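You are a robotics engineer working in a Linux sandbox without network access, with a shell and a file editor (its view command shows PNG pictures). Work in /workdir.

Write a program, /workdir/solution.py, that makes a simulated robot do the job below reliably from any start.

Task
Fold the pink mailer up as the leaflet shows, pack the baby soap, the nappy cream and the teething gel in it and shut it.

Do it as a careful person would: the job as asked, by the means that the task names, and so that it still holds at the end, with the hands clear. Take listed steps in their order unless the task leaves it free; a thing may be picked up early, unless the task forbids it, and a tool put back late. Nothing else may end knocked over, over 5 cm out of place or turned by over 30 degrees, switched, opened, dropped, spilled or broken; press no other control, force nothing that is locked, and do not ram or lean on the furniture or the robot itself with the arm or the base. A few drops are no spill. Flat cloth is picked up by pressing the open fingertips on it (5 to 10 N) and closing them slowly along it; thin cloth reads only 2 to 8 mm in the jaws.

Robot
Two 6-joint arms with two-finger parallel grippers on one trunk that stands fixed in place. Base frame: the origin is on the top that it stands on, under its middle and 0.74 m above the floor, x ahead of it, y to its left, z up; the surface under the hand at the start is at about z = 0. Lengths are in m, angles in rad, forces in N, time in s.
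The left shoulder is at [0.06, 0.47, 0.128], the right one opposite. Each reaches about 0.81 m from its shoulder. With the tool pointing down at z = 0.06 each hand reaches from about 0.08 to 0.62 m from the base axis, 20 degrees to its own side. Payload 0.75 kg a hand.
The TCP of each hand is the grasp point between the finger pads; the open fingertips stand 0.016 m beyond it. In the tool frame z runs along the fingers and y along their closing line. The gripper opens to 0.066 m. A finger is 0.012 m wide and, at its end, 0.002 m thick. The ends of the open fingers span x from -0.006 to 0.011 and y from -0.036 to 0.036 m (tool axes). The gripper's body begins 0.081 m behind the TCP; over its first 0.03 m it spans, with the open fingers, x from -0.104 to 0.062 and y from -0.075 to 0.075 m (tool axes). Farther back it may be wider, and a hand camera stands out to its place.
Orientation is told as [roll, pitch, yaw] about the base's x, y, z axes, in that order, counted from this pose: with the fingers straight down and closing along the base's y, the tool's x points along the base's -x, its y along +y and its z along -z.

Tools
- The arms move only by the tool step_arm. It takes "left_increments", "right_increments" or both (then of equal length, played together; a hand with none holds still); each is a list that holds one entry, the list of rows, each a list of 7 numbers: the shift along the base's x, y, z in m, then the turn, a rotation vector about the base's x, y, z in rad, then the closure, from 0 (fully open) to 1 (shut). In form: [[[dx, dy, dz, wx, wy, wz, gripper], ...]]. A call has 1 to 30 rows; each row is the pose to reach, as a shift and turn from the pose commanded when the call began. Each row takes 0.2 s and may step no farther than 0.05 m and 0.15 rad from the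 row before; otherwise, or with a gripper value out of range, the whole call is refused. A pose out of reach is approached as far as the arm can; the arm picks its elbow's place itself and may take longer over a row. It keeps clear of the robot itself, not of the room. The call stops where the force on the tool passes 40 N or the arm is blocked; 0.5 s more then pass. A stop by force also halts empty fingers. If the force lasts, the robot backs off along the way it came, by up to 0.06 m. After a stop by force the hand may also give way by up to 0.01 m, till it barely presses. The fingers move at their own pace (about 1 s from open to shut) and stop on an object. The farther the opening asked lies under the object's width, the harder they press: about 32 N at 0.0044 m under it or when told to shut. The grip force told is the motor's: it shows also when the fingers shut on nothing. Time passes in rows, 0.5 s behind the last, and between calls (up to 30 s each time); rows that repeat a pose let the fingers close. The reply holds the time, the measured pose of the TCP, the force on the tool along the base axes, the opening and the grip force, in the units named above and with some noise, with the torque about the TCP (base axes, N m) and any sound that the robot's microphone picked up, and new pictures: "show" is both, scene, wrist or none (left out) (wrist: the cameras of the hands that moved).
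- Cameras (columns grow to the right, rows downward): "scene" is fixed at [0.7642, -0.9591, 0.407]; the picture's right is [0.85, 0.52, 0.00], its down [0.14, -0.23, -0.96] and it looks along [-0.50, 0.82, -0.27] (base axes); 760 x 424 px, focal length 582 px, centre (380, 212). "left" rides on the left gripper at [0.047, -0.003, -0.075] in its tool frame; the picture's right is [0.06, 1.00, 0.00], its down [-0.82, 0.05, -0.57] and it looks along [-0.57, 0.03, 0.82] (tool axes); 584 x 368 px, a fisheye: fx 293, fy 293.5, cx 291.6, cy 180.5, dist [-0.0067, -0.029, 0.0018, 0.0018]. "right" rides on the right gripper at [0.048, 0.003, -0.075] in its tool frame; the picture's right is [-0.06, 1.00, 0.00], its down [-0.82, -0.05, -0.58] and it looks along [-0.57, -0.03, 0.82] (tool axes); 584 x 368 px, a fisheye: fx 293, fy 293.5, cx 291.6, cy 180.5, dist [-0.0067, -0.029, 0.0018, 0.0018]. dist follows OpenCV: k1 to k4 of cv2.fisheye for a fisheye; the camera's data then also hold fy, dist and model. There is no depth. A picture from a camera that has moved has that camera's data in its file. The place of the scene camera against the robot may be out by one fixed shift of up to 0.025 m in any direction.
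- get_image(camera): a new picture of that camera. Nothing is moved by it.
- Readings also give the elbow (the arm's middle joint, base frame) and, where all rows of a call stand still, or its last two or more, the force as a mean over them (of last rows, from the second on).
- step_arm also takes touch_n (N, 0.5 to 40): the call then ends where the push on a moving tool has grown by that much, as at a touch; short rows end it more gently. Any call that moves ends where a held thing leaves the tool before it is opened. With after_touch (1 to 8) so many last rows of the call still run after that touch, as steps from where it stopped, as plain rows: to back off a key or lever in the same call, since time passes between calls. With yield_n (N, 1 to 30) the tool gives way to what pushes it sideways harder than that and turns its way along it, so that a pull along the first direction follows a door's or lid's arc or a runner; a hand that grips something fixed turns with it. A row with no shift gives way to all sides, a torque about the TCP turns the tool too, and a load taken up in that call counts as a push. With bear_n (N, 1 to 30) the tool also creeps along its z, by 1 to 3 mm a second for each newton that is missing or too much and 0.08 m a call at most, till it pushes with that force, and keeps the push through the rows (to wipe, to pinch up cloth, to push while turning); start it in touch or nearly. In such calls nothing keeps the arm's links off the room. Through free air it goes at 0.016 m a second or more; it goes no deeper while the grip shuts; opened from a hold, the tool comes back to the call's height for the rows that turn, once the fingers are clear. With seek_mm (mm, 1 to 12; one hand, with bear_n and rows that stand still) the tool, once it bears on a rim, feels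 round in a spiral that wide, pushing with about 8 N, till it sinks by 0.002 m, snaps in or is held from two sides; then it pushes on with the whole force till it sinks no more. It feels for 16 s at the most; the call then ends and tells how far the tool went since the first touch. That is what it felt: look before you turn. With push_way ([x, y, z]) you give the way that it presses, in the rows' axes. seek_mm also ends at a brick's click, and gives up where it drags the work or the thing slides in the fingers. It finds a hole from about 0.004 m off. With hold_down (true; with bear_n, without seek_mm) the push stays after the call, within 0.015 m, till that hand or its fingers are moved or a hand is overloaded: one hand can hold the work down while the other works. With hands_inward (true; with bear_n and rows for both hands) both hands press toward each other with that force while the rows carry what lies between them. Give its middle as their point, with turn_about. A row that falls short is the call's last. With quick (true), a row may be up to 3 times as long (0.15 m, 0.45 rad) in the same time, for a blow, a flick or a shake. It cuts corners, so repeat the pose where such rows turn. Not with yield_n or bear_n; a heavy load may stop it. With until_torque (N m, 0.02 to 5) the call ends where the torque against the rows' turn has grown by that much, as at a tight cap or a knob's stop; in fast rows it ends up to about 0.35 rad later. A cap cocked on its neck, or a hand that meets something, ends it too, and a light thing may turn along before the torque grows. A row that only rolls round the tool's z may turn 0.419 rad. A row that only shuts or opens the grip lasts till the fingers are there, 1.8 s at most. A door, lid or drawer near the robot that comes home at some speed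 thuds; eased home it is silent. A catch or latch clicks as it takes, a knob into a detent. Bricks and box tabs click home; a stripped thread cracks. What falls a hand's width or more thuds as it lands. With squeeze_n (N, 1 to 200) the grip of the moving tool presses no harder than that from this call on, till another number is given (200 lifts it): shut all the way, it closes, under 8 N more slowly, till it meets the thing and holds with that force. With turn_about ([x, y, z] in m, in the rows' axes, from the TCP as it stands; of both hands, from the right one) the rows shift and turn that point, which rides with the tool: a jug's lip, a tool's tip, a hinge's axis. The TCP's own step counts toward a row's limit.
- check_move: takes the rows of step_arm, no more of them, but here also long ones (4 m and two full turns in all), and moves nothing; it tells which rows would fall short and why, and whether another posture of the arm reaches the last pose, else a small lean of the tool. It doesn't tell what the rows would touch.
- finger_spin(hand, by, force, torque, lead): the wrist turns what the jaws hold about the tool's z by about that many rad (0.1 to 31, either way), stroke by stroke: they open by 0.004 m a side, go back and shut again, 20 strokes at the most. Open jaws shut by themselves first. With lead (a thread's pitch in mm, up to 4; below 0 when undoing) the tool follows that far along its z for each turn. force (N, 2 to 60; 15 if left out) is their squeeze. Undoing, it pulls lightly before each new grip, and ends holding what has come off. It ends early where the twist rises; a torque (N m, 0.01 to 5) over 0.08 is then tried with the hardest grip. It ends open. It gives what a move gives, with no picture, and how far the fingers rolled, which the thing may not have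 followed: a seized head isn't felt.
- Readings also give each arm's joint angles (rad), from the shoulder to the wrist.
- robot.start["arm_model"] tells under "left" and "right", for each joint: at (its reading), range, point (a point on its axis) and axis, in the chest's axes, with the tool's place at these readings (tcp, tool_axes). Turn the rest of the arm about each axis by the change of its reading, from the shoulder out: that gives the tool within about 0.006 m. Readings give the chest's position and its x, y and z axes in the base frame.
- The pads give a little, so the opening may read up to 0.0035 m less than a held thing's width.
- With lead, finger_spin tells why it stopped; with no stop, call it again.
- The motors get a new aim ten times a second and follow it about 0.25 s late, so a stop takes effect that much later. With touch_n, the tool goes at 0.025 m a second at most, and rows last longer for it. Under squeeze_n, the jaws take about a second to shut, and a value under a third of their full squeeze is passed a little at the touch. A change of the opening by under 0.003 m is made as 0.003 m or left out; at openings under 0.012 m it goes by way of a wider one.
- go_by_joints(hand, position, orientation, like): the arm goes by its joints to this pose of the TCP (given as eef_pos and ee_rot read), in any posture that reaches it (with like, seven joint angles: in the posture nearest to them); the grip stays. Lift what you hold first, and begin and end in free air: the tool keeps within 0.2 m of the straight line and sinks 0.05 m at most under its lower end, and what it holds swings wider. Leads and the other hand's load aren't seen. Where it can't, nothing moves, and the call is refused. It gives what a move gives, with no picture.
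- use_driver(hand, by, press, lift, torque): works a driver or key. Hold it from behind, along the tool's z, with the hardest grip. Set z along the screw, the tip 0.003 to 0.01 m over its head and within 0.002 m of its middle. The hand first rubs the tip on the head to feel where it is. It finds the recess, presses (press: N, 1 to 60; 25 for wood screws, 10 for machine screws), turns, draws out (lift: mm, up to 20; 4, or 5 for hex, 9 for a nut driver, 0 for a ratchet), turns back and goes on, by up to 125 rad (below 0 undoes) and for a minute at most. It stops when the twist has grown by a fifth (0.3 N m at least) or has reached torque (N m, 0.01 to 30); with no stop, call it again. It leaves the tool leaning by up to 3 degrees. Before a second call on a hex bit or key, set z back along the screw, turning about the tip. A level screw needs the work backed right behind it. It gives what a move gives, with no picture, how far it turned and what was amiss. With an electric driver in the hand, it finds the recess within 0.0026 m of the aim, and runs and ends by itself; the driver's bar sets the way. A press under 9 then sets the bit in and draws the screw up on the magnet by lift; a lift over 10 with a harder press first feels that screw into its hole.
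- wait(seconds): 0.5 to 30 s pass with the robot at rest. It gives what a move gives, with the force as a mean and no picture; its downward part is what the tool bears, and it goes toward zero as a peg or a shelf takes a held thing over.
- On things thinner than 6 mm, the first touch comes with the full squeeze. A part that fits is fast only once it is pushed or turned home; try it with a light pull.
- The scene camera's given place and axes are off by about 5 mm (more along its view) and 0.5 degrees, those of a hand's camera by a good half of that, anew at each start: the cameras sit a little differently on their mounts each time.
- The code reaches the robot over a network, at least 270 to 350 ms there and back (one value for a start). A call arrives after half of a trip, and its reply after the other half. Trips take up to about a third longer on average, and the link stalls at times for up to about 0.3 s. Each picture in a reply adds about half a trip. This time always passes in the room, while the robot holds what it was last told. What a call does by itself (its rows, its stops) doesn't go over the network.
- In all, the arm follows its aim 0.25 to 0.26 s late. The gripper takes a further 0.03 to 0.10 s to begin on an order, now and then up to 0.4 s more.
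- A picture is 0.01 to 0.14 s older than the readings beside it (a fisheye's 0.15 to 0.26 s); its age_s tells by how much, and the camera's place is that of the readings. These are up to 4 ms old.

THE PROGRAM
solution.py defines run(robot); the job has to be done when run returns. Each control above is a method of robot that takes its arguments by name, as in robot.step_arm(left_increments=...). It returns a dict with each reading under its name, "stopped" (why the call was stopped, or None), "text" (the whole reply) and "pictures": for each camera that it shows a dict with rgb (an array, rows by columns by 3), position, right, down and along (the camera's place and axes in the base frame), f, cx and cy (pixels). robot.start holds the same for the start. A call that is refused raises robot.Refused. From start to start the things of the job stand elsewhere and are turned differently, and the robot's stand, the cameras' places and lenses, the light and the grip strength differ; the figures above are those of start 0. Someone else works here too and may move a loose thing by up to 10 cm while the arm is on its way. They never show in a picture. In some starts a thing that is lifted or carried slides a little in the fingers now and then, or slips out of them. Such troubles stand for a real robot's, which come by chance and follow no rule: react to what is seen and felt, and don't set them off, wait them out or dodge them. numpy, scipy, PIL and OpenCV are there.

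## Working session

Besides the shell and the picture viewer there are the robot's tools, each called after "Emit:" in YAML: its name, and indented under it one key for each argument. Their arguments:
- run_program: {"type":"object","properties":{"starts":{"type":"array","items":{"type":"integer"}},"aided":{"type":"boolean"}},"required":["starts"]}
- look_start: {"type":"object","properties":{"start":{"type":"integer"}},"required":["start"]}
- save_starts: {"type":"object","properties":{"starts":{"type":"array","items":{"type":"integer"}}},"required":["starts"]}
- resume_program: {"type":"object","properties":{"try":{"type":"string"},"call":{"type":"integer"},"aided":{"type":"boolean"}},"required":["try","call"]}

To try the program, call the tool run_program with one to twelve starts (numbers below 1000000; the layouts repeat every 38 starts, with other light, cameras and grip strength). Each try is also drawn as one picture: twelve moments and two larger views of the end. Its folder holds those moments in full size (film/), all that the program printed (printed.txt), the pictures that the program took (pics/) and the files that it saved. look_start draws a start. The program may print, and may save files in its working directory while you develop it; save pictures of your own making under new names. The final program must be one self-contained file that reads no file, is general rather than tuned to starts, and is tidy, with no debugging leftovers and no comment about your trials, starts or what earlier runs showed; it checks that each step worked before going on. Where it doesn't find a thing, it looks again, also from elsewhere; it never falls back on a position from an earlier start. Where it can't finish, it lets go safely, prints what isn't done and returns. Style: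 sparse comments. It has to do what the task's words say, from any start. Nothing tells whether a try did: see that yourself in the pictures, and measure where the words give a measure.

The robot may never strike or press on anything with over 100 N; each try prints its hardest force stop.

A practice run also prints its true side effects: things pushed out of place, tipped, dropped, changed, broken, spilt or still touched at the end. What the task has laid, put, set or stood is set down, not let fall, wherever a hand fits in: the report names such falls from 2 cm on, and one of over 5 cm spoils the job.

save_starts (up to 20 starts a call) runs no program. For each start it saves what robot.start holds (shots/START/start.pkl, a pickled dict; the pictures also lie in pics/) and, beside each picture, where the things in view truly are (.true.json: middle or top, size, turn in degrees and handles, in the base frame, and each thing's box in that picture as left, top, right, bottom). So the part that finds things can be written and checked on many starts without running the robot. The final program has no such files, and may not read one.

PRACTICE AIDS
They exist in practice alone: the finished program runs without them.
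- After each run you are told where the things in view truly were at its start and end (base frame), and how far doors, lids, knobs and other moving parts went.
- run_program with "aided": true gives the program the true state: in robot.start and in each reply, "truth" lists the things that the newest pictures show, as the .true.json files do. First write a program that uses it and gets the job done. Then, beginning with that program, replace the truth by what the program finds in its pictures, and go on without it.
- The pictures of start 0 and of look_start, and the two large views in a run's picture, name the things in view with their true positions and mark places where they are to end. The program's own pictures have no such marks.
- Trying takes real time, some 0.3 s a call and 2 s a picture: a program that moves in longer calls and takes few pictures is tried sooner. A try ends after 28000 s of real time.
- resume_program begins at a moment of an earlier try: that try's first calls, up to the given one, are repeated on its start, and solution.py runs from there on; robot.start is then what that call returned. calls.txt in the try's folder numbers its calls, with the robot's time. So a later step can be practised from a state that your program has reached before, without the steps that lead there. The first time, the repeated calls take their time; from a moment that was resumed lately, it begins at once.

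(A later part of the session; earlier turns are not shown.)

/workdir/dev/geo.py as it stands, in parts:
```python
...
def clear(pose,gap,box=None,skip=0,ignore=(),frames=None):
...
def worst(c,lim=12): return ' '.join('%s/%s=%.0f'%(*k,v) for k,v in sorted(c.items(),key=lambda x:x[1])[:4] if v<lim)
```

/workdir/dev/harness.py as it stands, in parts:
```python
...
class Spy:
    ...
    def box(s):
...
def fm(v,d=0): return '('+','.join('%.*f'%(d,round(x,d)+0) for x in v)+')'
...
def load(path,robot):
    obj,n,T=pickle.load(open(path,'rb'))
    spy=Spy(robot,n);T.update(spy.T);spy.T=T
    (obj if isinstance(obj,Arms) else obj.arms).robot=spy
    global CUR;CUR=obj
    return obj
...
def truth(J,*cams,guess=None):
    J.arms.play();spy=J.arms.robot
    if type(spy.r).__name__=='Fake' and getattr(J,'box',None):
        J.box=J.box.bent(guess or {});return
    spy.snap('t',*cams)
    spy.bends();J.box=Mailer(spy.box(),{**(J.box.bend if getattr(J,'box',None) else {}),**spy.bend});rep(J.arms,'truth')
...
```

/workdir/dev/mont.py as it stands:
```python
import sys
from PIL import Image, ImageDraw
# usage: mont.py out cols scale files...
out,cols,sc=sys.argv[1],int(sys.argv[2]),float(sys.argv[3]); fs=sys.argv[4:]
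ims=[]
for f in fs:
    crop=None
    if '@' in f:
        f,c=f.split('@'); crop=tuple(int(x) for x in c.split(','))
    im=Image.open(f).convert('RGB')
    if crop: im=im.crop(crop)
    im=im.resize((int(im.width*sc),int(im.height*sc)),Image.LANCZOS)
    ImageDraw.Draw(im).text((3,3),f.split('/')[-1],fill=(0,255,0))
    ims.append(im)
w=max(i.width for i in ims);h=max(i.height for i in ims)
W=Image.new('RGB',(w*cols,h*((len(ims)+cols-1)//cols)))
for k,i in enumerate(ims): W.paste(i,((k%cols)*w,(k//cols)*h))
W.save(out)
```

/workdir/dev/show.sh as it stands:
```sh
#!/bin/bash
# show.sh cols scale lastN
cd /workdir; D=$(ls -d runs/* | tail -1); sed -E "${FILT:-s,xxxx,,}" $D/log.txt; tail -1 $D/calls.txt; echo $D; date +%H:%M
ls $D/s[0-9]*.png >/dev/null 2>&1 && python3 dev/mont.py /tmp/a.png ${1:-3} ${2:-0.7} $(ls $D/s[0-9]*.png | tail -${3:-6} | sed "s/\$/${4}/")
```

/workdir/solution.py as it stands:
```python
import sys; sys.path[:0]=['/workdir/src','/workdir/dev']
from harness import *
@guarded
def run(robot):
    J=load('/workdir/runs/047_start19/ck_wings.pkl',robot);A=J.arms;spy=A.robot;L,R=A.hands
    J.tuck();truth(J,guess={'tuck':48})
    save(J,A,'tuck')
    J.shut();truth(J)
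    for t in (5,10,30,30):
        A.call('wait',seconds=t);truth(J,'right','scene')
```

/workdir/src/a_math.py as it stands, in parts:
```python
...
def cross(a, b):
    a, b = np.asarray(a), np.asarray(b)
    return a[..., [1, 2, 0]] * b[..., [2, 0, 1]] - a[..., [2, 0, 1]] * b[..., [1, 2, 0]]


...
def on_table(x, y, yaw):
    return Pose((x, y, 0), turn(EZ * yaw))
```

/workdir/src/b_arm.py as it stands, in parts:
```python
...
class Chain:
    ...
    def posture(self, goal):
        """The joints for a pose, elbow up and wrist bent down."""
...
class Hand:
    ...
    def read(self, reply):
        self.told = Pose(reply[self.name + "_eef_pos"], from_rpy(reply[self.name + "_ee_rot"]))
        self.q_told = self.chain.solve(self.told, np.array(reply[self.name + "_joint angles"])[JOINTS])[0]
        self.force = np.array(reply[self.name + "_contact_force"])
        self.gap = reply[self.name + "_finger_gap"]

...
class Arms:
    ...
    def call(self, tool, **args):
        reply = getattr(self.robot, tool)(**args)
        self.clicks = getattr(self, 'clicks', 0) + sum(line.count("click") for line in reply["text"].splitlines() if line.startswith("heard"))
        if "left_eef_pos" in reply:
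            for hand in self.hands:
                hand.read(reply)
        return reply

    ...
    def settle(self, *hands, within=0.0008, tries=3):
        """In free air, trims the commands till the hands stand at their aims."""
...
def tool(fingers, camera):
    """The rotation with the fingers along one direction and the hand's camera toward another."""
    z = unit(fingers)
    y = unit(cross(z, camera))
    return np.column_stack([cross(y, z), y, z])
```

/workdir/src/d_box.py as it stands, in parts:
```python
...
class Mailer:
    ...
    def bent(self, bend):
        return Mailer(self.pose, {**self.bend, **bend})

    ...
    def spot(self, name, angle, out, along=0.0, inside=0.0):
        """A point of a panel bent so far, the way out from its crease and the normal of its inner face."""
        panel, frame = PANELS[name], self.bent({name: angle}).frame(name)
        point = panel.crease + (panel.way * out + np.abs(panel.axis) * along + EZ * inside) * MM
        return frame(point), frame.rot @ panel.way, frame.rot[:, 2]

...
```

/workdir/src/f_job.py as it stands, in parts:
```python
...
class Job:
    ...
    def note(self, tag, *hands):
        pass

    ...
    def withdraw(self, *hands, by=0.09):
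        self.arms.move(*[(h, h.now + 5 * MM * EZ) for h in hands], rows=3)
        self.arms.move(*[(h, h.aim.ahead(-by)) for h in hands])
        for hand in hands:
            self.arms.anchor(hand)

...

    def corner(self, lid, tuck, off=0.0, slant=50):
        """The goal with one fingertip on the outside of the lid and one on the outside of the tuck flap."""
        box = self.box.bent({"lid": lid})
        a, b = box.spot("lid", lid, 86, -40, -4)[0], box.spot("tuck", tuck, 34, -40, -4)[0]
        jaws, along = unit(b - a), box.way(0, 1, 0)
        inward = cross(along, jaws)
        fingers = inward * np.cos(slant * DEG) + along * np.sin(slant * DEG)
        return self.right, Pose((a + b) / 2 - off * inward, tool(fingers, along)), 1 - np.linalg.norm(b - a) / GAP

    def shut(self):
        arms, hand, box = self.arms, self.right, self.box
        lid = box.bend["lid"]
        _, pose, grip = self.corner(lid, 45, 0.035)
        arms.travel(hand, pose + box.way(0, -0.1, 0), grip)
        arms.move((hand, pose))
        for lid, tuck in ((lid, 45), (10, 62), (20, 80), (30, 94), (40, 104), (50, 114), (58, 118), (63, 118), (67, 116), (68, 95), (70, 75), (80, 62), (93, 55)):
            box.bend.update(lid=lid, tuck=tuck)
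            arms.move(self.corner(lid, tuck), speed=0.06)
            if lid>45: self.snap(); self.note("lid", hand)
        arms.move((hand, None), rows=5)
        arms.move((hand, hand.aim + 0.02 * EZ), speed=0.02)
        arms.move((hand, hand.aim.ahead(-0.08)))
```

```bash
cd /workdir && cat > /tmp/t.py <<'E'
import sys; sys.path[:0]=['/workdir/src','/workdir/dev']
from harness import *
import geo
J,_,_=pickle.load(open('/workdir/runs/047_start19/ck_wings.pkl','rb'))
R=J.right
for P in ((0.245,0.04,0),(0.245,0.04,15),(0.27,-0.03,10)):
  J.box.pose=on_table(P[0],P[1],P[2]*DEG)
  for slant in (50,65):
    out=[]
    for lid,tuck in ((0,45),(20,80),(40,104),(63,118),(93,55)):
        _,pose,g=J.corner(lid,tuck,0,slant)
        q,e=R.chain.posture(pose@TIP.inv())
        out.append(fm(q[3:],1)+('!' if e>1e-3 else '')+geo.worst(geo.clear(pose,66*(1-g),J.box.bent({'lid':lid,'tuck':min(tuck,110) if lid<80 else 90}),skip=20),6))
    print(P,slant,*out)
E
python3 /tmp/t.py
```

```text
(0.245, 0.04, 0) 50 (-2.1,0.6,-2.0)finger/tuck=3 finger/lid=3 (0.6,0.2,2.0)finger/lid=3 finger/tuck=3 (1.1,0.7,1.8)finger/lid=3 finger/tuck=3 (1.3,1.1,2.0)finger/tuck=0 finger/lid=3 (1.3,1.0,1.8)finger/lid=3 finger/top-=5
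(0.245, 0.04, 0) 65 (0.3,-0.6,1.8)finger/lid=0 finger/tuck=0 finger/wing-=1 (-0.9,-0.4,-2.8)finger/lid=0 finger/tuck=0 finger/wing-=2 (1.7,0.7,1.2)finger/tuck=0 finger/lid=0 finger/wing-=3 (1.7,1.1,1.6)finger/tuck=0 finger/top-=0 finger/lid=1 finger/outer-=3 (1.7,1.0,1.4)bulk/table=-17 finger/lid=0 finger/outer-=0 finger/top-=0
(0.245, 0.04, 15) 50 (0.2,-0.4,1.8)finger/tuck=3 finger/lid=3 (1.1,0.5,1.3)finger/lid=3 finger/tuck=3 (1.0,1.0,1.7)finger/lid=3 finger/tuck=3 (1.1,1.4,2.1)finger/tuck=0 finger/lid=3 (1.1,1.3,1.9)finger/lid=3 finger/top-=5
(0.245, 0.04, 15) 65 (-0.6,-0.7,2.4)finger/lid=0 finger/tuck=0 finger/wing-=1 (1.7,0.7,0.6)finger/lid=0 finger/tuck=0 finger/wing-=2 (1.4,1.0,1.3)finger/tuck=0 finger/lid=0 finger/wing-=3 (1.4,1.3,1.8)finger/tuck=0 finger/top-=0 finger/lid=1 finger/outer-=3 (1.4,1.2,1.6)bulk/table=-17 finger/lid=0 finger/outer-=0 finger/top-=0
(0.27, -0.03, 10) 50 (0.2,-0.4,1.8)finger/tuck=3 finger/lid=3 (1.2,0.5,1.2)finger/lid=3 finger/tuck=3 (1.1,1.0,1.6)finger/lid=3 finger/tuck=3 (1.1,1.4,1.9)finger/tuck=0 finger/lid=3 (1.1,1.3,1.7)finger/lid=3 finger/top-=5
(0.27, -0.03, 10) 65 (-0.6,-0.7,2.4)finger/lid=0 finger/tuck=0 finger/wing-=1 (1.7,0.7,0.6)finger/lid=0 finger/tuck=0 finger/wing-=2 (1.4,1.0,1.2)finger/tuck=0 finger/lid=0 finger/wing-=3 (1.4,1.3,1.7)finger/tuck=0 finger/top-=0 finger/lid=1 finger/outer-=3 (1.4,1.2,1.5)bulk/table=-17 finger/lid=0 finger/outer-=0 finger/top-=0
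```

```bash
cd /workdir && python3 - <<'E'
s=open('src/f_job.py').read()
s=s.replace("def corner(self, lid, tuck, off=0.0, slant=50):","def corner(self, lid, tuck, off=0.0):").replace("tool(fingers, along))","tool(fingers, -along))")
s=s.replace("        inward = cross(along, jaws)\n","        inward, slant = cross(along, jaws), np.interp(lid, (20, 50), (64, 48))\n")
open('src/f_job.py','w').write(s)
E
python3 dev/dry.py 2>&1 | grep -v '^ \|^[0-9]'
```

```text
[408] lid r@(27,-4 <- r finger/tuck=1;
[416] lid r@(41,-4 <- r finger/tuck=0;
resume 047_start19 395 last: [422] lid r@(55,-39,50) e(2.1,1.3,5.2) F(0,0,0) g55.2 | box(
```

Emit:
resume_program:
  try: "047_start19"
  call: 395
  aided: true

```text
start 19: the program ran to its end; ended at 814 s after 41 calls; force stops 0; side effects: gift box right side is still touched; picture: runs/048_start19/film.png
truly, at the start (base frame, m): pink mailer middle [0.192, -0.014, 0.002], turned 110.0 degrees; baby soap middle [0.185, 0.296, 0.014], turned 98.0 degrees; pink mailer inside top [0.189, -0.015, 0.003], turned 110.0 degrees; nappy cream middle [0.104, 0.284, 0.014], turned 98.0 degrees; teething gel middle [0.025, 0.273, 0.013], turned 98.0 degrees; pink mailer front wall middle [0.274, 0.016, 0.002], turned to 0.0 degrees (shut 90.0, open 0.0); pink mailer left front ear middle [0.314, -0.097, 0.002], turned to -0.0 degrees (shut 90.0, open 0.0); pink mailer right front ear middle [0.232, 0.128, 0.002], turned to -0.0 degrees (shut 90.0, open 0.0); pink mailer left outer wall middle [0.237, -0.135, 0.002], turned to -0.0 degrees (shut 90.0, open 0.0); pink mailer left wall top middle [0.248, -0.167, 0.002], turned to 0.0 degrees (shut 90.0, open 0.0); pink mailer right outer wall middle [0.148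, 0.107, 0.002], turned to -0.0 degrees (shut 90.0, open 0.0); pink mailer back wall middle [0.111, -0.044, 0.002], turned to -0.0 degrees (shut 90.0, open 0.0); pink mailer left inner wall middle [0.26, -0.198, 0.002], turned to 0.0 degrees (shut 90.0, open 0.0); pink mailer right wall top middle [0.137, 0.139, 0.002], turned to 0.0 degrees (shut 90.0, open 0.0); pink mailer left back ear middle [0.153, -0.156, 0.002], turned to 0.0 degrees (shut 90.0, open 0.0); pink mailer right back ear middle [0.071, 0.069, 0.002], turned to 0.0 degrees (shut 90.0, open 0.0)
truly, at the end (base frame, m): pink mailer middle [0.24, 0.039, 0.002], turned 89.0 degrees; baby soap middle [0.185, 0.296, 0.014], turned 98.0 degrees; pink mailer inside top [0.236, 0.039, 0.003], turned 89.0 degrees; nappy cream middle [0.104, 0.284, 0.014], turned 98.0 degrees; teething gel middle [0.025, 0.273, 0.013], turned 98.0 degrees; pink mailer right wall top middle [0.241, 0.135, 0.063], turned to 89.0 degrees (shut 90.0, open 0.0); pink mailer right lid wing middle [0.243, 0.125, 0.08], turned to 92.8 degrees (shut 90.0, open 0.0); pink mailer right outer wall middle [0.241, 0.138, 0.032], turned to 89.5 degrees (shut 90.0, open 0.0); pink mailer right inner wall middle [0.241, 0.131, 0.033], turned to 90.3 degrees (shut 90.0, open 0.0); pink mailer right front ear middle [0.272, 0.134, 0.03], turned to 89.5 degrees (shut 90.0, open 0.0); pink mailer right back ear middle [0.21, 0.135, 0.03], turned to 89.5 degrees (shut 90.0, open 0.0); pink mailer left lid wing middle [0.24, -0.047, 0.08], turned to 92.8 degrees (shut 90.0, open 0.0); pink mailer lid middle [0.227, 0.04, 0.097], turned to 50.5 degrees (shut 90.0, open 0.0); pink mailer tuck flap middle [0.295, 0.038, 0.124], turned to 55.3 degrees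 (shut 90.0, open 0.0); pink mailer left front ear middle [0.269, -0.056, 0.03], turned to 89.5 degrees (shut 90.0, open 0.0); pink mailer left wall top middle [0.238, -0.056, 0.063], turned to 91.0 degrees (shut 90.0, open 0.0)
truly, parts that move: pink mailer front wall turns from 90 (shut) to 0 (open) degrees: 0 at the start, 0 to 91.3 on the way, 91.3 at the end; pink mailer left front ear turns from 90 (shut) to 0 (open) degrees: -0 at the start, -0 to 89.9 on the way, 89.5 at the end; pink mailer right front ear turns from 90 (shut) to 0 (open) degrees: -0 at the start, -0 to 91.6 on the way, 89.5 at the end; pink mailer left outer wall turns from 90 (shut) to 0 (open) degrees: -0 at the start, -0 to 90.4 on the way, 89.5 at the end; pink mailer left wall top turns from 90 (shut) to 0 (open) degrees: 0 at the start, 0 to 91.5 on the way, 91 at the end; pink mailer right outer wall turns from 90 (shut) to 0 (open) degrees: -0 at the start, -0 to 90.4 on the way, 89.5 at the end; pink mailer back wall turns from 90 (shut) to 0 (open) degrees: -0 at the start, -0 to 91.3 on the way, 91.3 at the end; pink mailer left inner wall turns from 90 (shut) to 0 (open) degrees: 0 at the start, 0 to 98.5 on the way, 88.2 at the end
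```

```bash
cd /workdir && FILT='s/ ([bf]e|[oti])[-+]=(9[0-4]|8[6-9])//g' bash dev/show.sh 3 0.7 30 @60,0,560,340; D=runs/048_start19; python3 dev/mont.py /tmp/a.png 3 1.0 $(ls $D/s*scene.png | sed -n '1p;2p;4p;5p;7p;9p;10p;11p;14p' | sed 's/$/@160,90,500,320/')
```

```text
[401] pinch r@(-59,-69,201) e(0.3,-0.8,0.3) F(1,1,0) g1.8 | box(245,41,2) y1.0 B=90 F=90 w+=93 w-=94
[403] tuck r@(-24,-69,170) e(5.8,-2.0,1.9) F(4,5,0) g1.9 | box(242,39,2) y0.4 B=89 F=90 lid=4 tuck=91 w+=93 w-=93
[405] truth box(241,39,2) y0.3 B=90 F=90 tuck=46 w+=93 w-=93
CHECKPOINT tuck call 405
[408] lid r@(38,-40,116) e(12.5,-0.6,5.5) F(1,0,3) g39.8 | box(241,39,2) y-0.0 B=91 F=91 lid=50 tuck=92 w+=93 w-=93
[410] lid r@(42,-41,104) e(12.6,-1.5,5.7) F(1,-2,3) g37.1 | box(241,39,2) y0.0 B=91 F=90 lid=58 tuck=97 w+=93 w-=93
[412] lid r@(46,-41,96) e(11.5,-1.5,4.9) F(1,-1,2) g37.1 | box(240,40,2) y-0.8 B=91 F=90 lid=62 tuck=96 w+=93 w-=93
[414] lid r@(49,-41,90) e(11.4,-1.4,4.9) F(0,-1,2) g37.3 | box(240,40,2) y-0.8 B=91 F=90 lid=66 tuck=94 w+=93 w-=93
[416] lid r@(53,-42,88) e(9.0,-2.0,3.2) F(3,2,0) g46.4 | box(239,40,2) y-1.0 B=91 F=90 lid=68 tuck=77 w+=93 w-=93
[418] lid r@(55,-40,88) e(5.6,-0.3,4.2) F(3,2,0) g51.2 | box(239,40,2) y-1.0 B=91 F=90 lid=69 tuck=65 w+=93 w-=93
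[420] lid r@(58,-38,71) e(3.3,0.9,3.0) F(-1,-2,2) g54.4 | box(239,40,2) y-1.0 B=92 F=90 lid=78 tuck=57 w+=93 w-=93
[422] lid r@(60,-36,56) e(4.9,3.3,10.5) F(-3,-4,8) g55.4 | box(239,40,2) y-1.0 B=92 F=91 lid=86 tuck=57 w+=93 w-=93
[424] truth box(239,40,2) y-1.1 B=91 F=92 lid=51 tuck=55 w+=93 w-=93
[427] truth box(239,40,2) y-1.1 B=91 F=92 lid=51 tuck=55 w+=93 w-=93
[430] truth box(239,40,2) y-1.1 B=91 F=92 lid=51 tuck=55 w+=93 w-=93
[433] truth box(240,39,2) y-0.7 B=91 F=93 lid=50 tuck=55 w+=93 w-=93
[436] truth box(240,39,2) y-0.7 B=91 F=93 lid=50 tuck=55 w+=93 w-=93
436 813.5 s get_image
runs/048_start19
11:55
```

View /tmp/a.png

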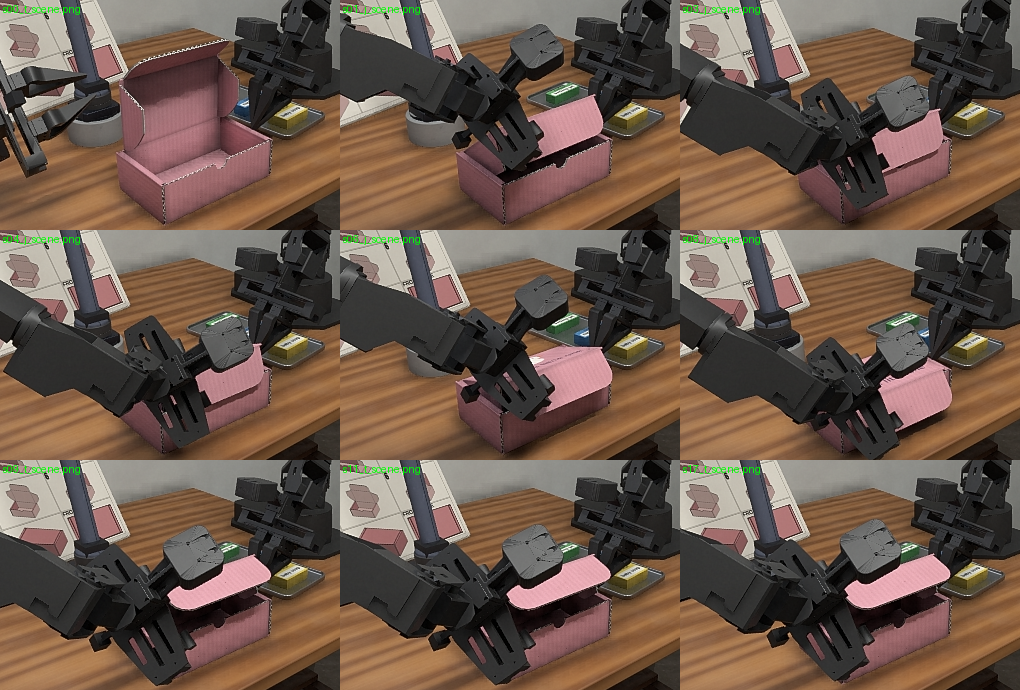

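```bash
cd /workdir && python3 - <<'E'
s=open('src/f_job.py').read()
s=s.replace('''        a, b = box.spot("lid", lid, 86, -40, -4)[0], box.spot("tuck", tuck, 34, -40, -4)[0]
''','''        (a, _, down), (b, _, back) = box.spot("lid", lid, 86, -40, -4), box.spot("tuck", tuck, 34, -40, -4)
        push = np.interp(lid, (0, 15), (0, 1.3)) * down + np.interp(tuck, (50 if lid < 67.5 else 100, 108), (0, 3.6)) * back
''').replace("1 - np.linalg.norm(b - a) / GAP\n","1 - np.linalg.norm(b - a) / GAP, push\n").replace("_, pose, grip = self.corner(","_, pose, grip, _ = self.corner(")
s=s.replace("(50, 114), (58, 118), (63, 118), (67, 116)","(50, 112), (58, 114), (63, 114), (67, 112)")
s=s.replace('''            if lid>45:''','''            if lid == 50:
                self.note("pre", hand)
                arms.settle(hand, within=0.002)
            if lid>45:''')
open('src/f_job.py','w').write(s)
E
cat > solution.py <<'E'
import sys; sys.path[:0]=['/workdir/src','/workdir/dev']
from harness import *
@guarded
def run(robot):
    J=load('/workdir/runs/048_start19/ck_tuck.pkl',robot);A=J.arms;spy=A.robot;L,R=A.hands
    J.shut();truth(J);J.withdraw(L);J.withdraw(R)
    for t in (5,10,30,30):
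        A.call('wait',seconds=t);truth(J,'scene')
E
```

```text
(no output)
```

Emit:
resume_program:
  try: "048_start19"
  call: 405
  aided: true

```text
start 19: the program ran to its end; ended at 820 s after 31 calls; force stops 0; side effects: none; picture: runs/049_start19/film.png
truly, at the start (base frame, m): pink mailer middle [0.192, -0.014, 0.002], turned 110.0 degrees; baby soap middle [0.185, 0.296, 0.014], turned 98.0 degrees; pink mailer inside top [0.189, -0.015, 0.003], turned 110.0 degrees; nappy cream middle [0.104, 0.284, 0.014], turned 98.0 degrees; teething gel middle [0.025, 0.273, 0.013], turned 98.0 degrees; pink mailer front wall middle [0.274, 0.016, 0.002], turned to 0.0 degrees (shut 90.0, open 0.0); pink mailer left front ear middle [0.314, -0.097, 0.002], turned to -0.0 degrees (shut 90.0, open 0.0); pink mailer right front ear middle [0.232, 0.128, 0.002], turned to -0.0 degrees (shut 90.0, open 0.0); pink mailer left outer wall middle [0.237, -0.135, 0.002], turned to -0.0 degrees (shut 90.0, open 0.0); pink mailer left wall top middle [0.248, -0.167, 0.002], turned to 0.0 degrees (shut 90.0, open 0.0); pink mailer right outer wall middle [0.148, 0.107, 0.002], turned to -0.0 degrees (shut 90.0, open 0.0); pink mailer back wall middle [0.111, -0.044, 0.002], turned to -0.0 degrees (shut 90.0, open 0.0); pink mailer left inner wall middle [0.26, -0.198, 0.002], turned to 0.0 degrees (shut 90.0, open 0.0); pink mailer right wall top middle [0.137, 0.139, 0.002], turned to 0.0 degrees (shut 90.0, open 0.0); pink mailer left back ear middle [0.153, -0.156, 0.002], turned to 0.0 degrees (shut 90.0, open 0.0); pink mailer right back ear middle [0.071, 0.069, 0.002], turned to 0.0 degrees (shut 90.0, open 0.0)
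truly, at the end (base frame, m): pink mailer middle [0.236, 0.04, 0.002], turned 88.0 degrees; baby soap middle [0.185, 0.296, 0.014], turned 98.0 degrees; nappy cream middle [0.104, 0.284, 0.014], turned 98.0 degrees; teething gel middle [0.025, 0.273, 0.013], turned 98.0 degrees; pink mailer right wall top middle [0.241, 0.135, 0.063], turned to 89.1 degrees (shut 90.0, open 0.0); pink mailer right outer wall middle [0.241, 0.138, 0.032], turned to 89.5 degrees (shut 90.0, open 0.0); pink mailer right lid wing middle [0.24, 0.126, 0.038], turned to 92.8 degrees (shut 90.0, open 0.0); pink mailer right inner wall middle [0.24, 0.131, 0.033], turned to 90.3 degrees (shut 90.0, open 0.0); pink mailer lid middle [0.236, 0.04, 0.06], turned to 91.2 degrees (shut 90.0, open 0.0); pink mailer left wall top middle [0.232, -0.055, 0.062], turned to 91.0 degrees (shut 90.0, open 0.0); pink mailer tuck flap middle [0.29, 0.038, 0.031], turned to 88.4 degrees (shut 90.0, open 0.0); pink mailer front wall middle [0.293, 0.037, 0.032], turned to 89.2 degrees (shut 90.0, open 0.0); pink mailer left outer wall middle [0.232, -0.059, 0.032], turned to 89.6 degrees (shut 90.0, open 0.0); pink mailer left lid wing middle [0.232, -0.046, 0.038], turned to 92.9 degrees (shut 90.0, open 0.0); pink mailer back wall middle [0.181, 0.042, 0.032], turned to 91.2 degrees (shut 90.0, open 0.0); pink mailer left inner wall middle [0.233, -0.051, 0.032], turned to 88.3 degrees (shut 90.0, open 0.0)
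truly, parts that move: pink mailer front wall turns from 90 (shut) to 0 (open) degrees: 0 at the start, 0 to 89.7 on the way, 89.2 at the end; pink mailer left front ear turns from 90 (shut) to 0 (open) degrees: -0 at the start, -0 to -0 on the way, -0 at the end; pink mailer right front ear turns from 90 (shut) to 0 (open) degrees: -0 at the start, -0 to 89.5 on the way, 89.5 at the end; pink mailer left outer wall turns from 90 (shut) to 0 (open) degrees: -0 at the start, -0 to 89.6 on the way, 89.6 at the end; pink mailer left wall top turns from 90 (shut) to 0 (open) degrees: 0 at the start, 0 to 91.1 on the way, 91 at the end; pink mailer right outer wall turns from 90 (shut) to 0 (open) degrees: -0 at the start, -0 to 89.6 on the way, 89.5 at the end; pink mailer back wall turns from 90 (shut) to 0 (open) degrees: -0 at the start, -0 to 91.3 on the way, 91.2 at the end; pink mailer left inner wall turns from 90 (shut) to 0 (open) degrees: 0 at the start, 0 to 88.3 on the way, 88.3 at the end
```

```bash
cd /workdir && FILT='s/ ([bf]e|[oti])[-+]=(9[0-4]|8[6-9])//g' bash dev/show.sh 3 1.0 6 @160,90,500,320
```

```text
[407] pre r@(31,-40,113) e(5.2,0.1,2.1) F(1,-2,3) g40.0 | box(241,39,2) y0.3 B=91 F=90 lid=49 tuck=104 w+=93 w-=93
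[410] lid r@(29,-40,110) e(-0.9,-1.1,-0.8) F(5,3,2) g40.2 | box(238,40,2) y-1.8 B=91 F=90 lid=50 tuck=108 w+=93 w-=93
[412] lid r@(33,-40,98) e(-2.6,-0.5,-0.9) F(1,-4,4) g37.8 | box(238,40,2) y-1.8 B=91 F=90 lid=58 tuck=113 w+=93 w-=93
[414] lid r@(35,-40,91) e(-3.0,-0.7,-0.3) F(1,-4,3) g37.8 | box(238,40,2) y-1.8 B=91 F=90 lid=63 tuck=113 w+=93 w-=93
[416] lid r@(21,-44,85) e(-4.2,2.3,-0.1) F(-1,-3,2) g40.2 | box(236,40,2) y21.3 B=91 F=90 lid=66 tuck=110 w+=93 w-=93
[418] lid r@(25,-46,84) e(-4.4,2.9,-0.7) F(1,2,1) g46.9 | box(236,40,2) y21.3 B=91 F=90 lid=68 tuck=104 w+=93 w-=93
[420] lid r@(60,-20,84) e(-5.6,-1.7,-0.2) F(-1,3,2) g51.4 | box(236,40,2) y-26.6 B=91 F=89 lid=69 tuck=103 w+=93 w-=93
[422] lid r@(67,-15,68) e(-3.3,0.5,-0.7) F(-1,-3,3) g54.6 | box(236,40,2) y-26.6 B=91 F=89 lid=80 tuck=98 w+=93 w-=93
[424] lid r@(67,-16,47) e(-3.4,0.0,1.8) F(-1,-2,3) g54.6 | box(236,40,2) y-26.6 B=91 F=89 lid=91 tuck=88 w+=93 w-=93
[426] truth box(236,40,2) y-26.6 B=91 F=89 lid=91 tuck=88 w+=93 w-=93
[430] truth box(236,40,2) y-26.5 B=91 F=89 lid=91 tuck=88 w+=93 w-=93
[432] truth box(236,40,2) y-23.0 B=91 F=89 lid=91 tuck=88 w+=93 w-=93
[434] truth box(236,40,2) y-23.0 B=91 F=89 lid=91 tuck=88 w+=93 w-=93
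[436] truth box(236,40,2) y-23.0 B=91 F=89 lid=91 tuck=88 w+=93 w-=93
436 819.8 s get_image
runs/049_start19
11:58
```

View /tmp/a.png

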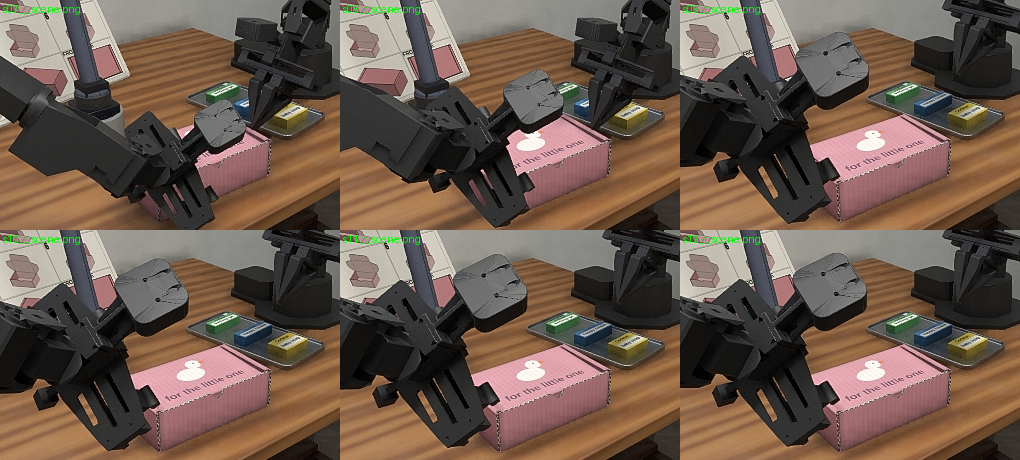

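```bash
cd /workdir && ls && wc -l src/*.py dev/*.py && cat src/a_math.py src/b_arm.py
```

```text
dev
pics
runs
shots
solution.py
src
start0
   92 src/a_math.py
  244 src/b_arm.py
   47 src/c_cam.py
   82 src/d_box.py
  350 src/f_job.py
   18 dev/an1.py
   53 dev/an2.py
   32 dev/an3.py
   13 dev/an4.py
   28 dev/cam.py
   30 dev/dry.py
   32 dev/fake.py
   63 dev/flat.py
   31 dev/geo.py
   30 dev/geom0.py
   13 dev/grip.py
  127 dev/harness.py
   45 dev/kin.py
   18 dev/mont.py
   26 dev/opt_ear.py
   16 dev/rect1.py
   11 dev/table.py
 1401 total
import re

import cv2
import numpy as np
from scipy.ndimage import map_coordinates
from scipy.optimize import least_squares
from scipy.spatial.transform import Rotation

MM = 0.001
DEG = np.pi / 180
EX, EY, EZ = np.eye(3)
DOWN = np.diag([-1.0, 1.0, -1.0])


class Trouble(Exception):
    """A step that could not be done."""


def vec(*v):
    return np.array(v, float)


def unit(v):
    v = np.asarray(v, float)
    return v / np.linalg.norm(v)


def cross(a, b):
    a, b = np.asarray(a), np.asarray(b)
    return a[..., [1, 2, 0]] * b[..., [2, 0, 1]] - a[..., [2, 0, 1]] * b[..., [1, 2, 0]]


def turn(w):
    t = np.sqrt(w[0] ** 2 + w[1] ** 2 + w[2] ** 2)
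    if t < 1e-12:
        return np.eye(3)
    x, y, z = w[0] / t, w[1] / t, w[2] / t
    k = np.array([[0, -z, y], [z, 0, -x], [-y, x, 0]])
    return np.eye(3) + np.sin(t) * k + (1 - np.cos(t)) * k @ k


def rotvec(rot):
    v = vec(rot[2, 1] - rot[1, 2], rot[0, 2] - rot[2, 0], rot[1, 0] - rot[0, 1]) / 2
    s, c = np.sqrt(v @ v), (np.trace(rot) - 1) / 2
    if c < -0.9:
        return Rotation.from_matrix(rot).as_rotvec()
    return v if s < 1e-9 else v * np.arctan2(s, c) / s


def from_rpy(rpy):
    return Rotation.from_euler("xyz", rpy).as_matrix() @ DOWN


def to_rpy(rot):
    return Rotation.from_matrix(rot @ DOWN).as_euler("xyz")


def wrap(a):
    return (a + np.pi) % (2 * np.pi) - np.pi


class Pose:
    def __init__(self, p=(0, 0, 0), rot=None):
        self.p = np.array(p, float)
        self.rot = np.eye(3) if rot is None else rot

    def __matmul__(self, other):
        return Pose(self.p + self.rot @ other.p, self.rot @ other.rot)

    def __call__(self, points):
        return np.asarray(points) @ self.rot.T + self.p

    def __add__(self, shift):
        return Pose(self.p + shift, self.rot)

    def inv(self):
        return Pose(-self.rot.T @ self.p, self.rot.T)

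    def toward(self, other, t):
        return Pose(self.p + t * (other.p - self.p), turn(t * rotvec(other.rot @ self.rot.T)) @ self.rot)

    def ahead(self, d):
        return self + self.rot[:, 2] * d


def about(point, w):
    rot = turn(w)
    return Pose(point - rot @ point, rot)


def on_table(x, y, yaw):
    return Pose((x, y, 0), turn(EZ * yaw))
from a_math import *
#--
JOINTS = [0, 1, 3, 4, 5, 6]
TIP = Pose((0.003, 0, 0.016))
GAP = 0.066
STIFFNESS = vec(80, 260, 230, 55, 110, 20)


class Chain:
    """Kinematics of one arm, from the model that the robot tells."""

    def __init__(self, start, name):
        model = start["arm_model"][name]
        chest = np.round(start["chest position"], 3)
        self.at = np.array(model["at"])[JOINTS]
        self.low, self.high = np.array(model["range"])[JOINTS].T
        self.points = np.array(model["point"])[JOINTS] + chest
        self.axes = np.array([unit(model["axis"][j]) for j in JOINTS])
        self.tool = Pose(model["tcp"] + chest, Rotation.from_matrix(np.transpose(model["tool_axes"])).as_matrix())

    def links(self, q):
        frame, points, axes = Pose(), [], []
        for point, axis, angle in zip(self.points, self.axes, q - self.at):
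            points.append(frame(point))
            axes.append(frame.rot @ axis)
            frame = frame @ about(point, axis * angle)
        return frame @ self.tool, np.array(points), np.array(axes)

    def tcp(self, q):
        return self.links(q)[0]

    def solve(self, goal, q):
        for _ in range(40):
            tcp, points, axes = self.links(q)
            err = np.r_[goal.p - tcp.p, 0.2 * rotvec(goal.rot @ tcp.rot.T)]
            if err @ err < 1e-10:
                break
            jac = np.hstack([cross(axes, tcp.p - points), 0.2 * axes])
            step = np.linalg.solve(jac @ jac.T + 1e-5 * np.eye(6), jac @ err)
            q = np.clip(q + step * min(1, 0.4 / np.abs(step).max()), self.low + 0.02, self.high - 0.02)
        return q, np.sqrt(err @ err)

    def posture(self, goal):
        """The joints for a pose, elbow up and wrist bent down."""
        wrist = goal.ahead(-0.2).p - self.points[1]
        q = vec(np.arctan2(wrist[1], wrist[0]) * self.axes[0, 2], 0, 1.6, 0, 1.3, 0)
        for _ in range(2):
            tcp = self.tcp(q)
            swing = cross(tcp.rot[:, 2], goal.rot[:, 2])
            swing *= np.arctan2(np.linalg.norm(swing), tcp.rot[:, 2] @ goal.rot[:, 2]) / (np.linalg.norm(swing) + 1e-12)
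            q = self.solve(Pose(goal.p, turn(swing) @ tcp.rot), q * vec(1, 1, 1, 1, 1, 0))[0]
        tcp, _, axes = self.links(q)
        q[5] = wrap(q[5] + rotvec(goal.rot @ tcp.rot.T) @ axes[5])
        if abs(q[3]) > (2.1 if q[4] > 0 else np.pi - 2.1):
            q[3:] = wrap(q[3] + np.pi), -q[4], wrap(q[5] + np.pi)
        return self.solve(goal, q)

    def reach(self, point, q):
        """The joints that bring the fingertips to a point with the wrist as it is."""
        for _ in range(20):
            tcp, points, axes = self.links(q)
            tip = (tcp @ TIP).p
            if np.linalg.norm(point - tip) < 1e-5:
                break
            jac = cross(axes, tip - points)[:3]
            step = np.linalg.solve(jac @ jac.T + 1e-4 * np.eye(3), jac @ (point - tip))
            q = np.clip(q + np.r_[np.clip(step, -0.3, 0.3), 0, 0, 0], self.low + 0.05, self.high - 0.05)
        return q

    def loads(self, q, push):
        tcp, points, axes = self.links(q)
        weight = np.zeros(6)
        for n, mass, centre in ((2, 0.8, 0.3 * points[1] + 0.7 * points[2]),
                                (3, 0.75, 0.15 * points[2] + 0.85 * points[3]),
                                (5, 0.75, tcp.ahead(-0.125).p)):
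            weight[:n] += (cross(centre - points[:n], -9.81 * mass * EZ) * axes[:n]).sum(1)
        return weight, cross(axes, (tcp @ TIP).p - points) @ push


class Hand:
    """One arm. Its poses are the true ones of the point between the fingertips."""

    def __init__(self, start, name):
        self.name = name
        self.side = 1 if name == "left" else -1
        self.chain = Chain(start, name)
        self.offsets = np.zeros(6)
        self.mount = np.zeros(6)
        self.read(start)
        self.grip = 0.0
        self.push = np.zeros(3)
        self.rebase()

    def read(self, reply):
        self.told = Pose(reply[self.name + "_eef_pos"], from_rpy(reply[self.name + "_ee_rot"]))
        self.q_told = self.chain.solve(self.told, np.array(reply[self.name + "_joint angles"])[JOINTS])[0]
        self.force = np.array(reply[self.name + "_contact_force"])
        self.gap = reply[self.name + "_finger_gap"]

    def rebase(self):
        self.sent = self.told
        self.q = self.q_told + self.offsets
        self.aim = self.now
        self.slide = np.zeros(6)
        self.trim = np.zeros(6)

    @property
    def now(self):
        return self.chain.tcp(self.q_told + self.offsets) @ TIP

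    def command(self, aim, push, near=None):
        """The pose to ask for so that the sagging, sticking joints end at the aim."""
        q, miss = self.chain.solve(aim @ TIP.inv(), self.q if near is None else near)
        if miss > 0.01:
            raise Trouble(f"the {self.name} hand cannot reach {aim.p.round(3).tolist()}, joints {q.round(2).tolist()}")
        self.slide = np.clip(self.slide + (q - self.q) / 0.002, -1, 1)
        self.q, self.aim, self.push = q, aim, push
        weight, effort = self.chain.loads(q, push)
        sag = vec(0, 2.7, 2.6, 15, 14, 0) * weight
        stick = vec(1.5, 6, 8, 3.5, 3.5, 3.5) + vec(0, 1, 0, 0, 0, 0) * np.abs(weight)
        return self.chain.tcp(q - self.offsets + self.trim + (stick * self.slide - sag) / 1000 + effort / STIFFNESS)


class Arms:
    """Collects rows for both hands and plays them."""

    def __init__(self, robot):
        self.robot = robot
        self.left, self.right = self.hands = [Hand(robot.start, n) for n in ("left", "right")]
        self.rows = []
        self.slips = 0

    def hand(self, side):
        return self.left if side > 0 else self.right

    def call(self, tool, **args):
        reply = getattr(self.robot, tool)(**args)
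        self.clicks = getattr(self, 'clicks', 0) + sum(line.count("click") for line in reply["text"].splitlines() if line.startswith("heard"))
        if "left_eef_pos" in reply:
            for hand in self.hands:
                hand.read(reply)
        return reply

    def move(self, *goals, speed=0.12, spin=0.55, rows=1):
        """Each goal is (hand, pose or None[, grip or None[, push]])."""
        plan = {}
        for hand, pose, grip, push in ((tuple(g) + (None, None))[:4] for g in goals):
            pose = hand.aim if pose is None else pose
            plan[hand] = (hand.aim, pose, hand.push, np.zeros(3) if push is None else np.asarray(push, float),
                          hand.grip, hand.grip if grip is None else grip)
            angle = np.linalg.norm(rotvec(pose.rot @ hand.aim.rot.T))
            rows = max(rows, np.linalg.norm(pose.p - hand.aim.p) / speed / 0.2, angle / spin / 0.2)
        rows = int(np.ceil(rows - 1e-6))
        for t in np.arange(1, rows + 1) / rows:
            row = {}
            for hand, (a, b, push_a, push_b, grip_a, grip_b) in plan.items():
                hand.grip = grip_a + t * (grip_b - grip_a)
                row[hand] = (hand.command(a.toward(b, t), push_a + t * (push_b - push_a)), hand.grip)
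            self.rows.append(row)

    def travel(self, hand, pose, grip=None, speed=0.16):
        """Like move, but the wrist goes by its joints into the posture that suits the pose."""
        start, q0, grip0 = hand.aim.p, hand.q, hand.grip
        q1 = hand.chain.posture(pose @ TIP.inv())[0]
        n = int(max(np.linalg.norm(pose.p - start) / speed / 0.2, np.abs(q1 - q0)[3:].sum() / 0.14)) + 1
        for t in np.arange(1, n + 1) / n:
            q = hand.chain.reach(start + t * (pose.p - start), np.r_[hand.q[:3], (q0 + t * (q1 - q0))[3:]])
            hand.grip = grip0 if grip is None else grip0 + t * (grip - grip0)
            self.rows.append({hand: (hand.command(pose if t == 1 else hand.chain.tcp(q) @ TIP, np.zeros(3), q), hand.grip)})

    def play(self, **args):
        rows, self.rows = self.rows, []
        used = [h for h in self.hands if any(h in row for row in rows)]
        last = {h: (h.sent, next(row[h][1] for row in rows if h in row)) for h in used}
        full = []
        for row in rows:
            row = {**last, **row}
            n = max(int(max(np.linalg.norm(row[h][0].p - last[h][0].p) / 0.048,
                            np.linalg.norm(rotvec(row[h][0].rot @ last[h][0].rot.T)) / 0.13)) + 1 for h in used)
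            full += [{h: (last[h][0].toward(row[h][0], k / n), row[h][1]) for h in used} for k in range(1, n + 1)]
            last = row
        reply = None
        while full:
            n = 1
            while n < min(30, len(full)) and all(
                    np.linalg.norm(rotvec(full[n][h][0].rot @ h.sent.rot.T)) < 1.6 for h in used):
                n += 1
            part, full = full[:n], full[n:]
            steps = {h.name + "_increments": [[np.r_[row[h][0].p - h.sent.p, rotvec(row[h][0].rot @ h.sent.rot.T),
                                                     np.clip(row[h][1], 0, 1)].tolist() for row in part]] for h in used}
            reply = self.call("step_arm", **steps, **args)
            for h in used:
                h.sent = part[-1][h][0]
            if reply["stopped"]:
                for h in self.hands:
                    h.sent, h.adrift = h.told, True
            if "left the tool" in str(reply["stopped"]):
                self.slips = getattr(self, 'slips', 0) + 1
                full = part[int(re.search(r"row (\d+)", reply["stopped"]).group(1)) - 1:] + full
            elif reply["stopped"]:
                for h in used:
                    h.rebase()
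                raise Trouble("a move was stopped: " + str(reply["stopped"]))
        return reply

    def anchor(self, hand):
        """After a stop the pose that the robot aims at is unknown; a move by the joints sets it anew."""
        self.play()
        if getattr(hand, 'adrift', False):
            self.call("go_by_joints", hand=hand.name, position=hand.sent.p.tolist(), orientation=to_rpy(hand.sent.rot).tolist(),
                      like=np.insert(hand.q_told, 2, 0).tolist())
            hand.adrift = False

    def go(self, *goals, **how):
        self.move(*goals, **how)
        return self.play()

    def relax(self, hand, push=(0, 0, 0)):
        """The hand stays where it has got to, and pushes with just this force."""
        hand.q, hand.aim = hand.q_told + hand.offsets, hand.now
        hand.slide, hand.trim = np.zeros(6), np.zeros(6)
        self.go((hand, None, None, push))

    def settle(self, *hands, within=0.0008, tries=3):
        """In free air, trims the commands till the hands stand at their aims."""
        self.play()
        for _ in range(tries):
            off = [h for h in hands if np.linalg.norm(h.now.p - h.aim.p) > within]
            if not off:
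                break
            for h in off:
                err = h.q - h.q_told - h.offsets
                big = np.abs(err) > vec(1, 1, 1.2, 3, 2.5, 6) / 1000
                same = np.sign(err) * h.slide > 0.5
                h.slide = np.where(big & ~same, 0.7 * np.sign(err), h.slide)
                h.trim = np.clip(h.trim + 0.8 * err * big, -0.02, 0.02)
            self.go(*[(h, None, None, h.push) for h in off], rows=2)


def tool(fingers, camera):
    """The rotation with the fingers along one direction and the hand's camera toward another."""
    z = unit(fingers)
    y = unit(cross(z, camera))
    return np.column_stack([cross(y, z), y, z])
```

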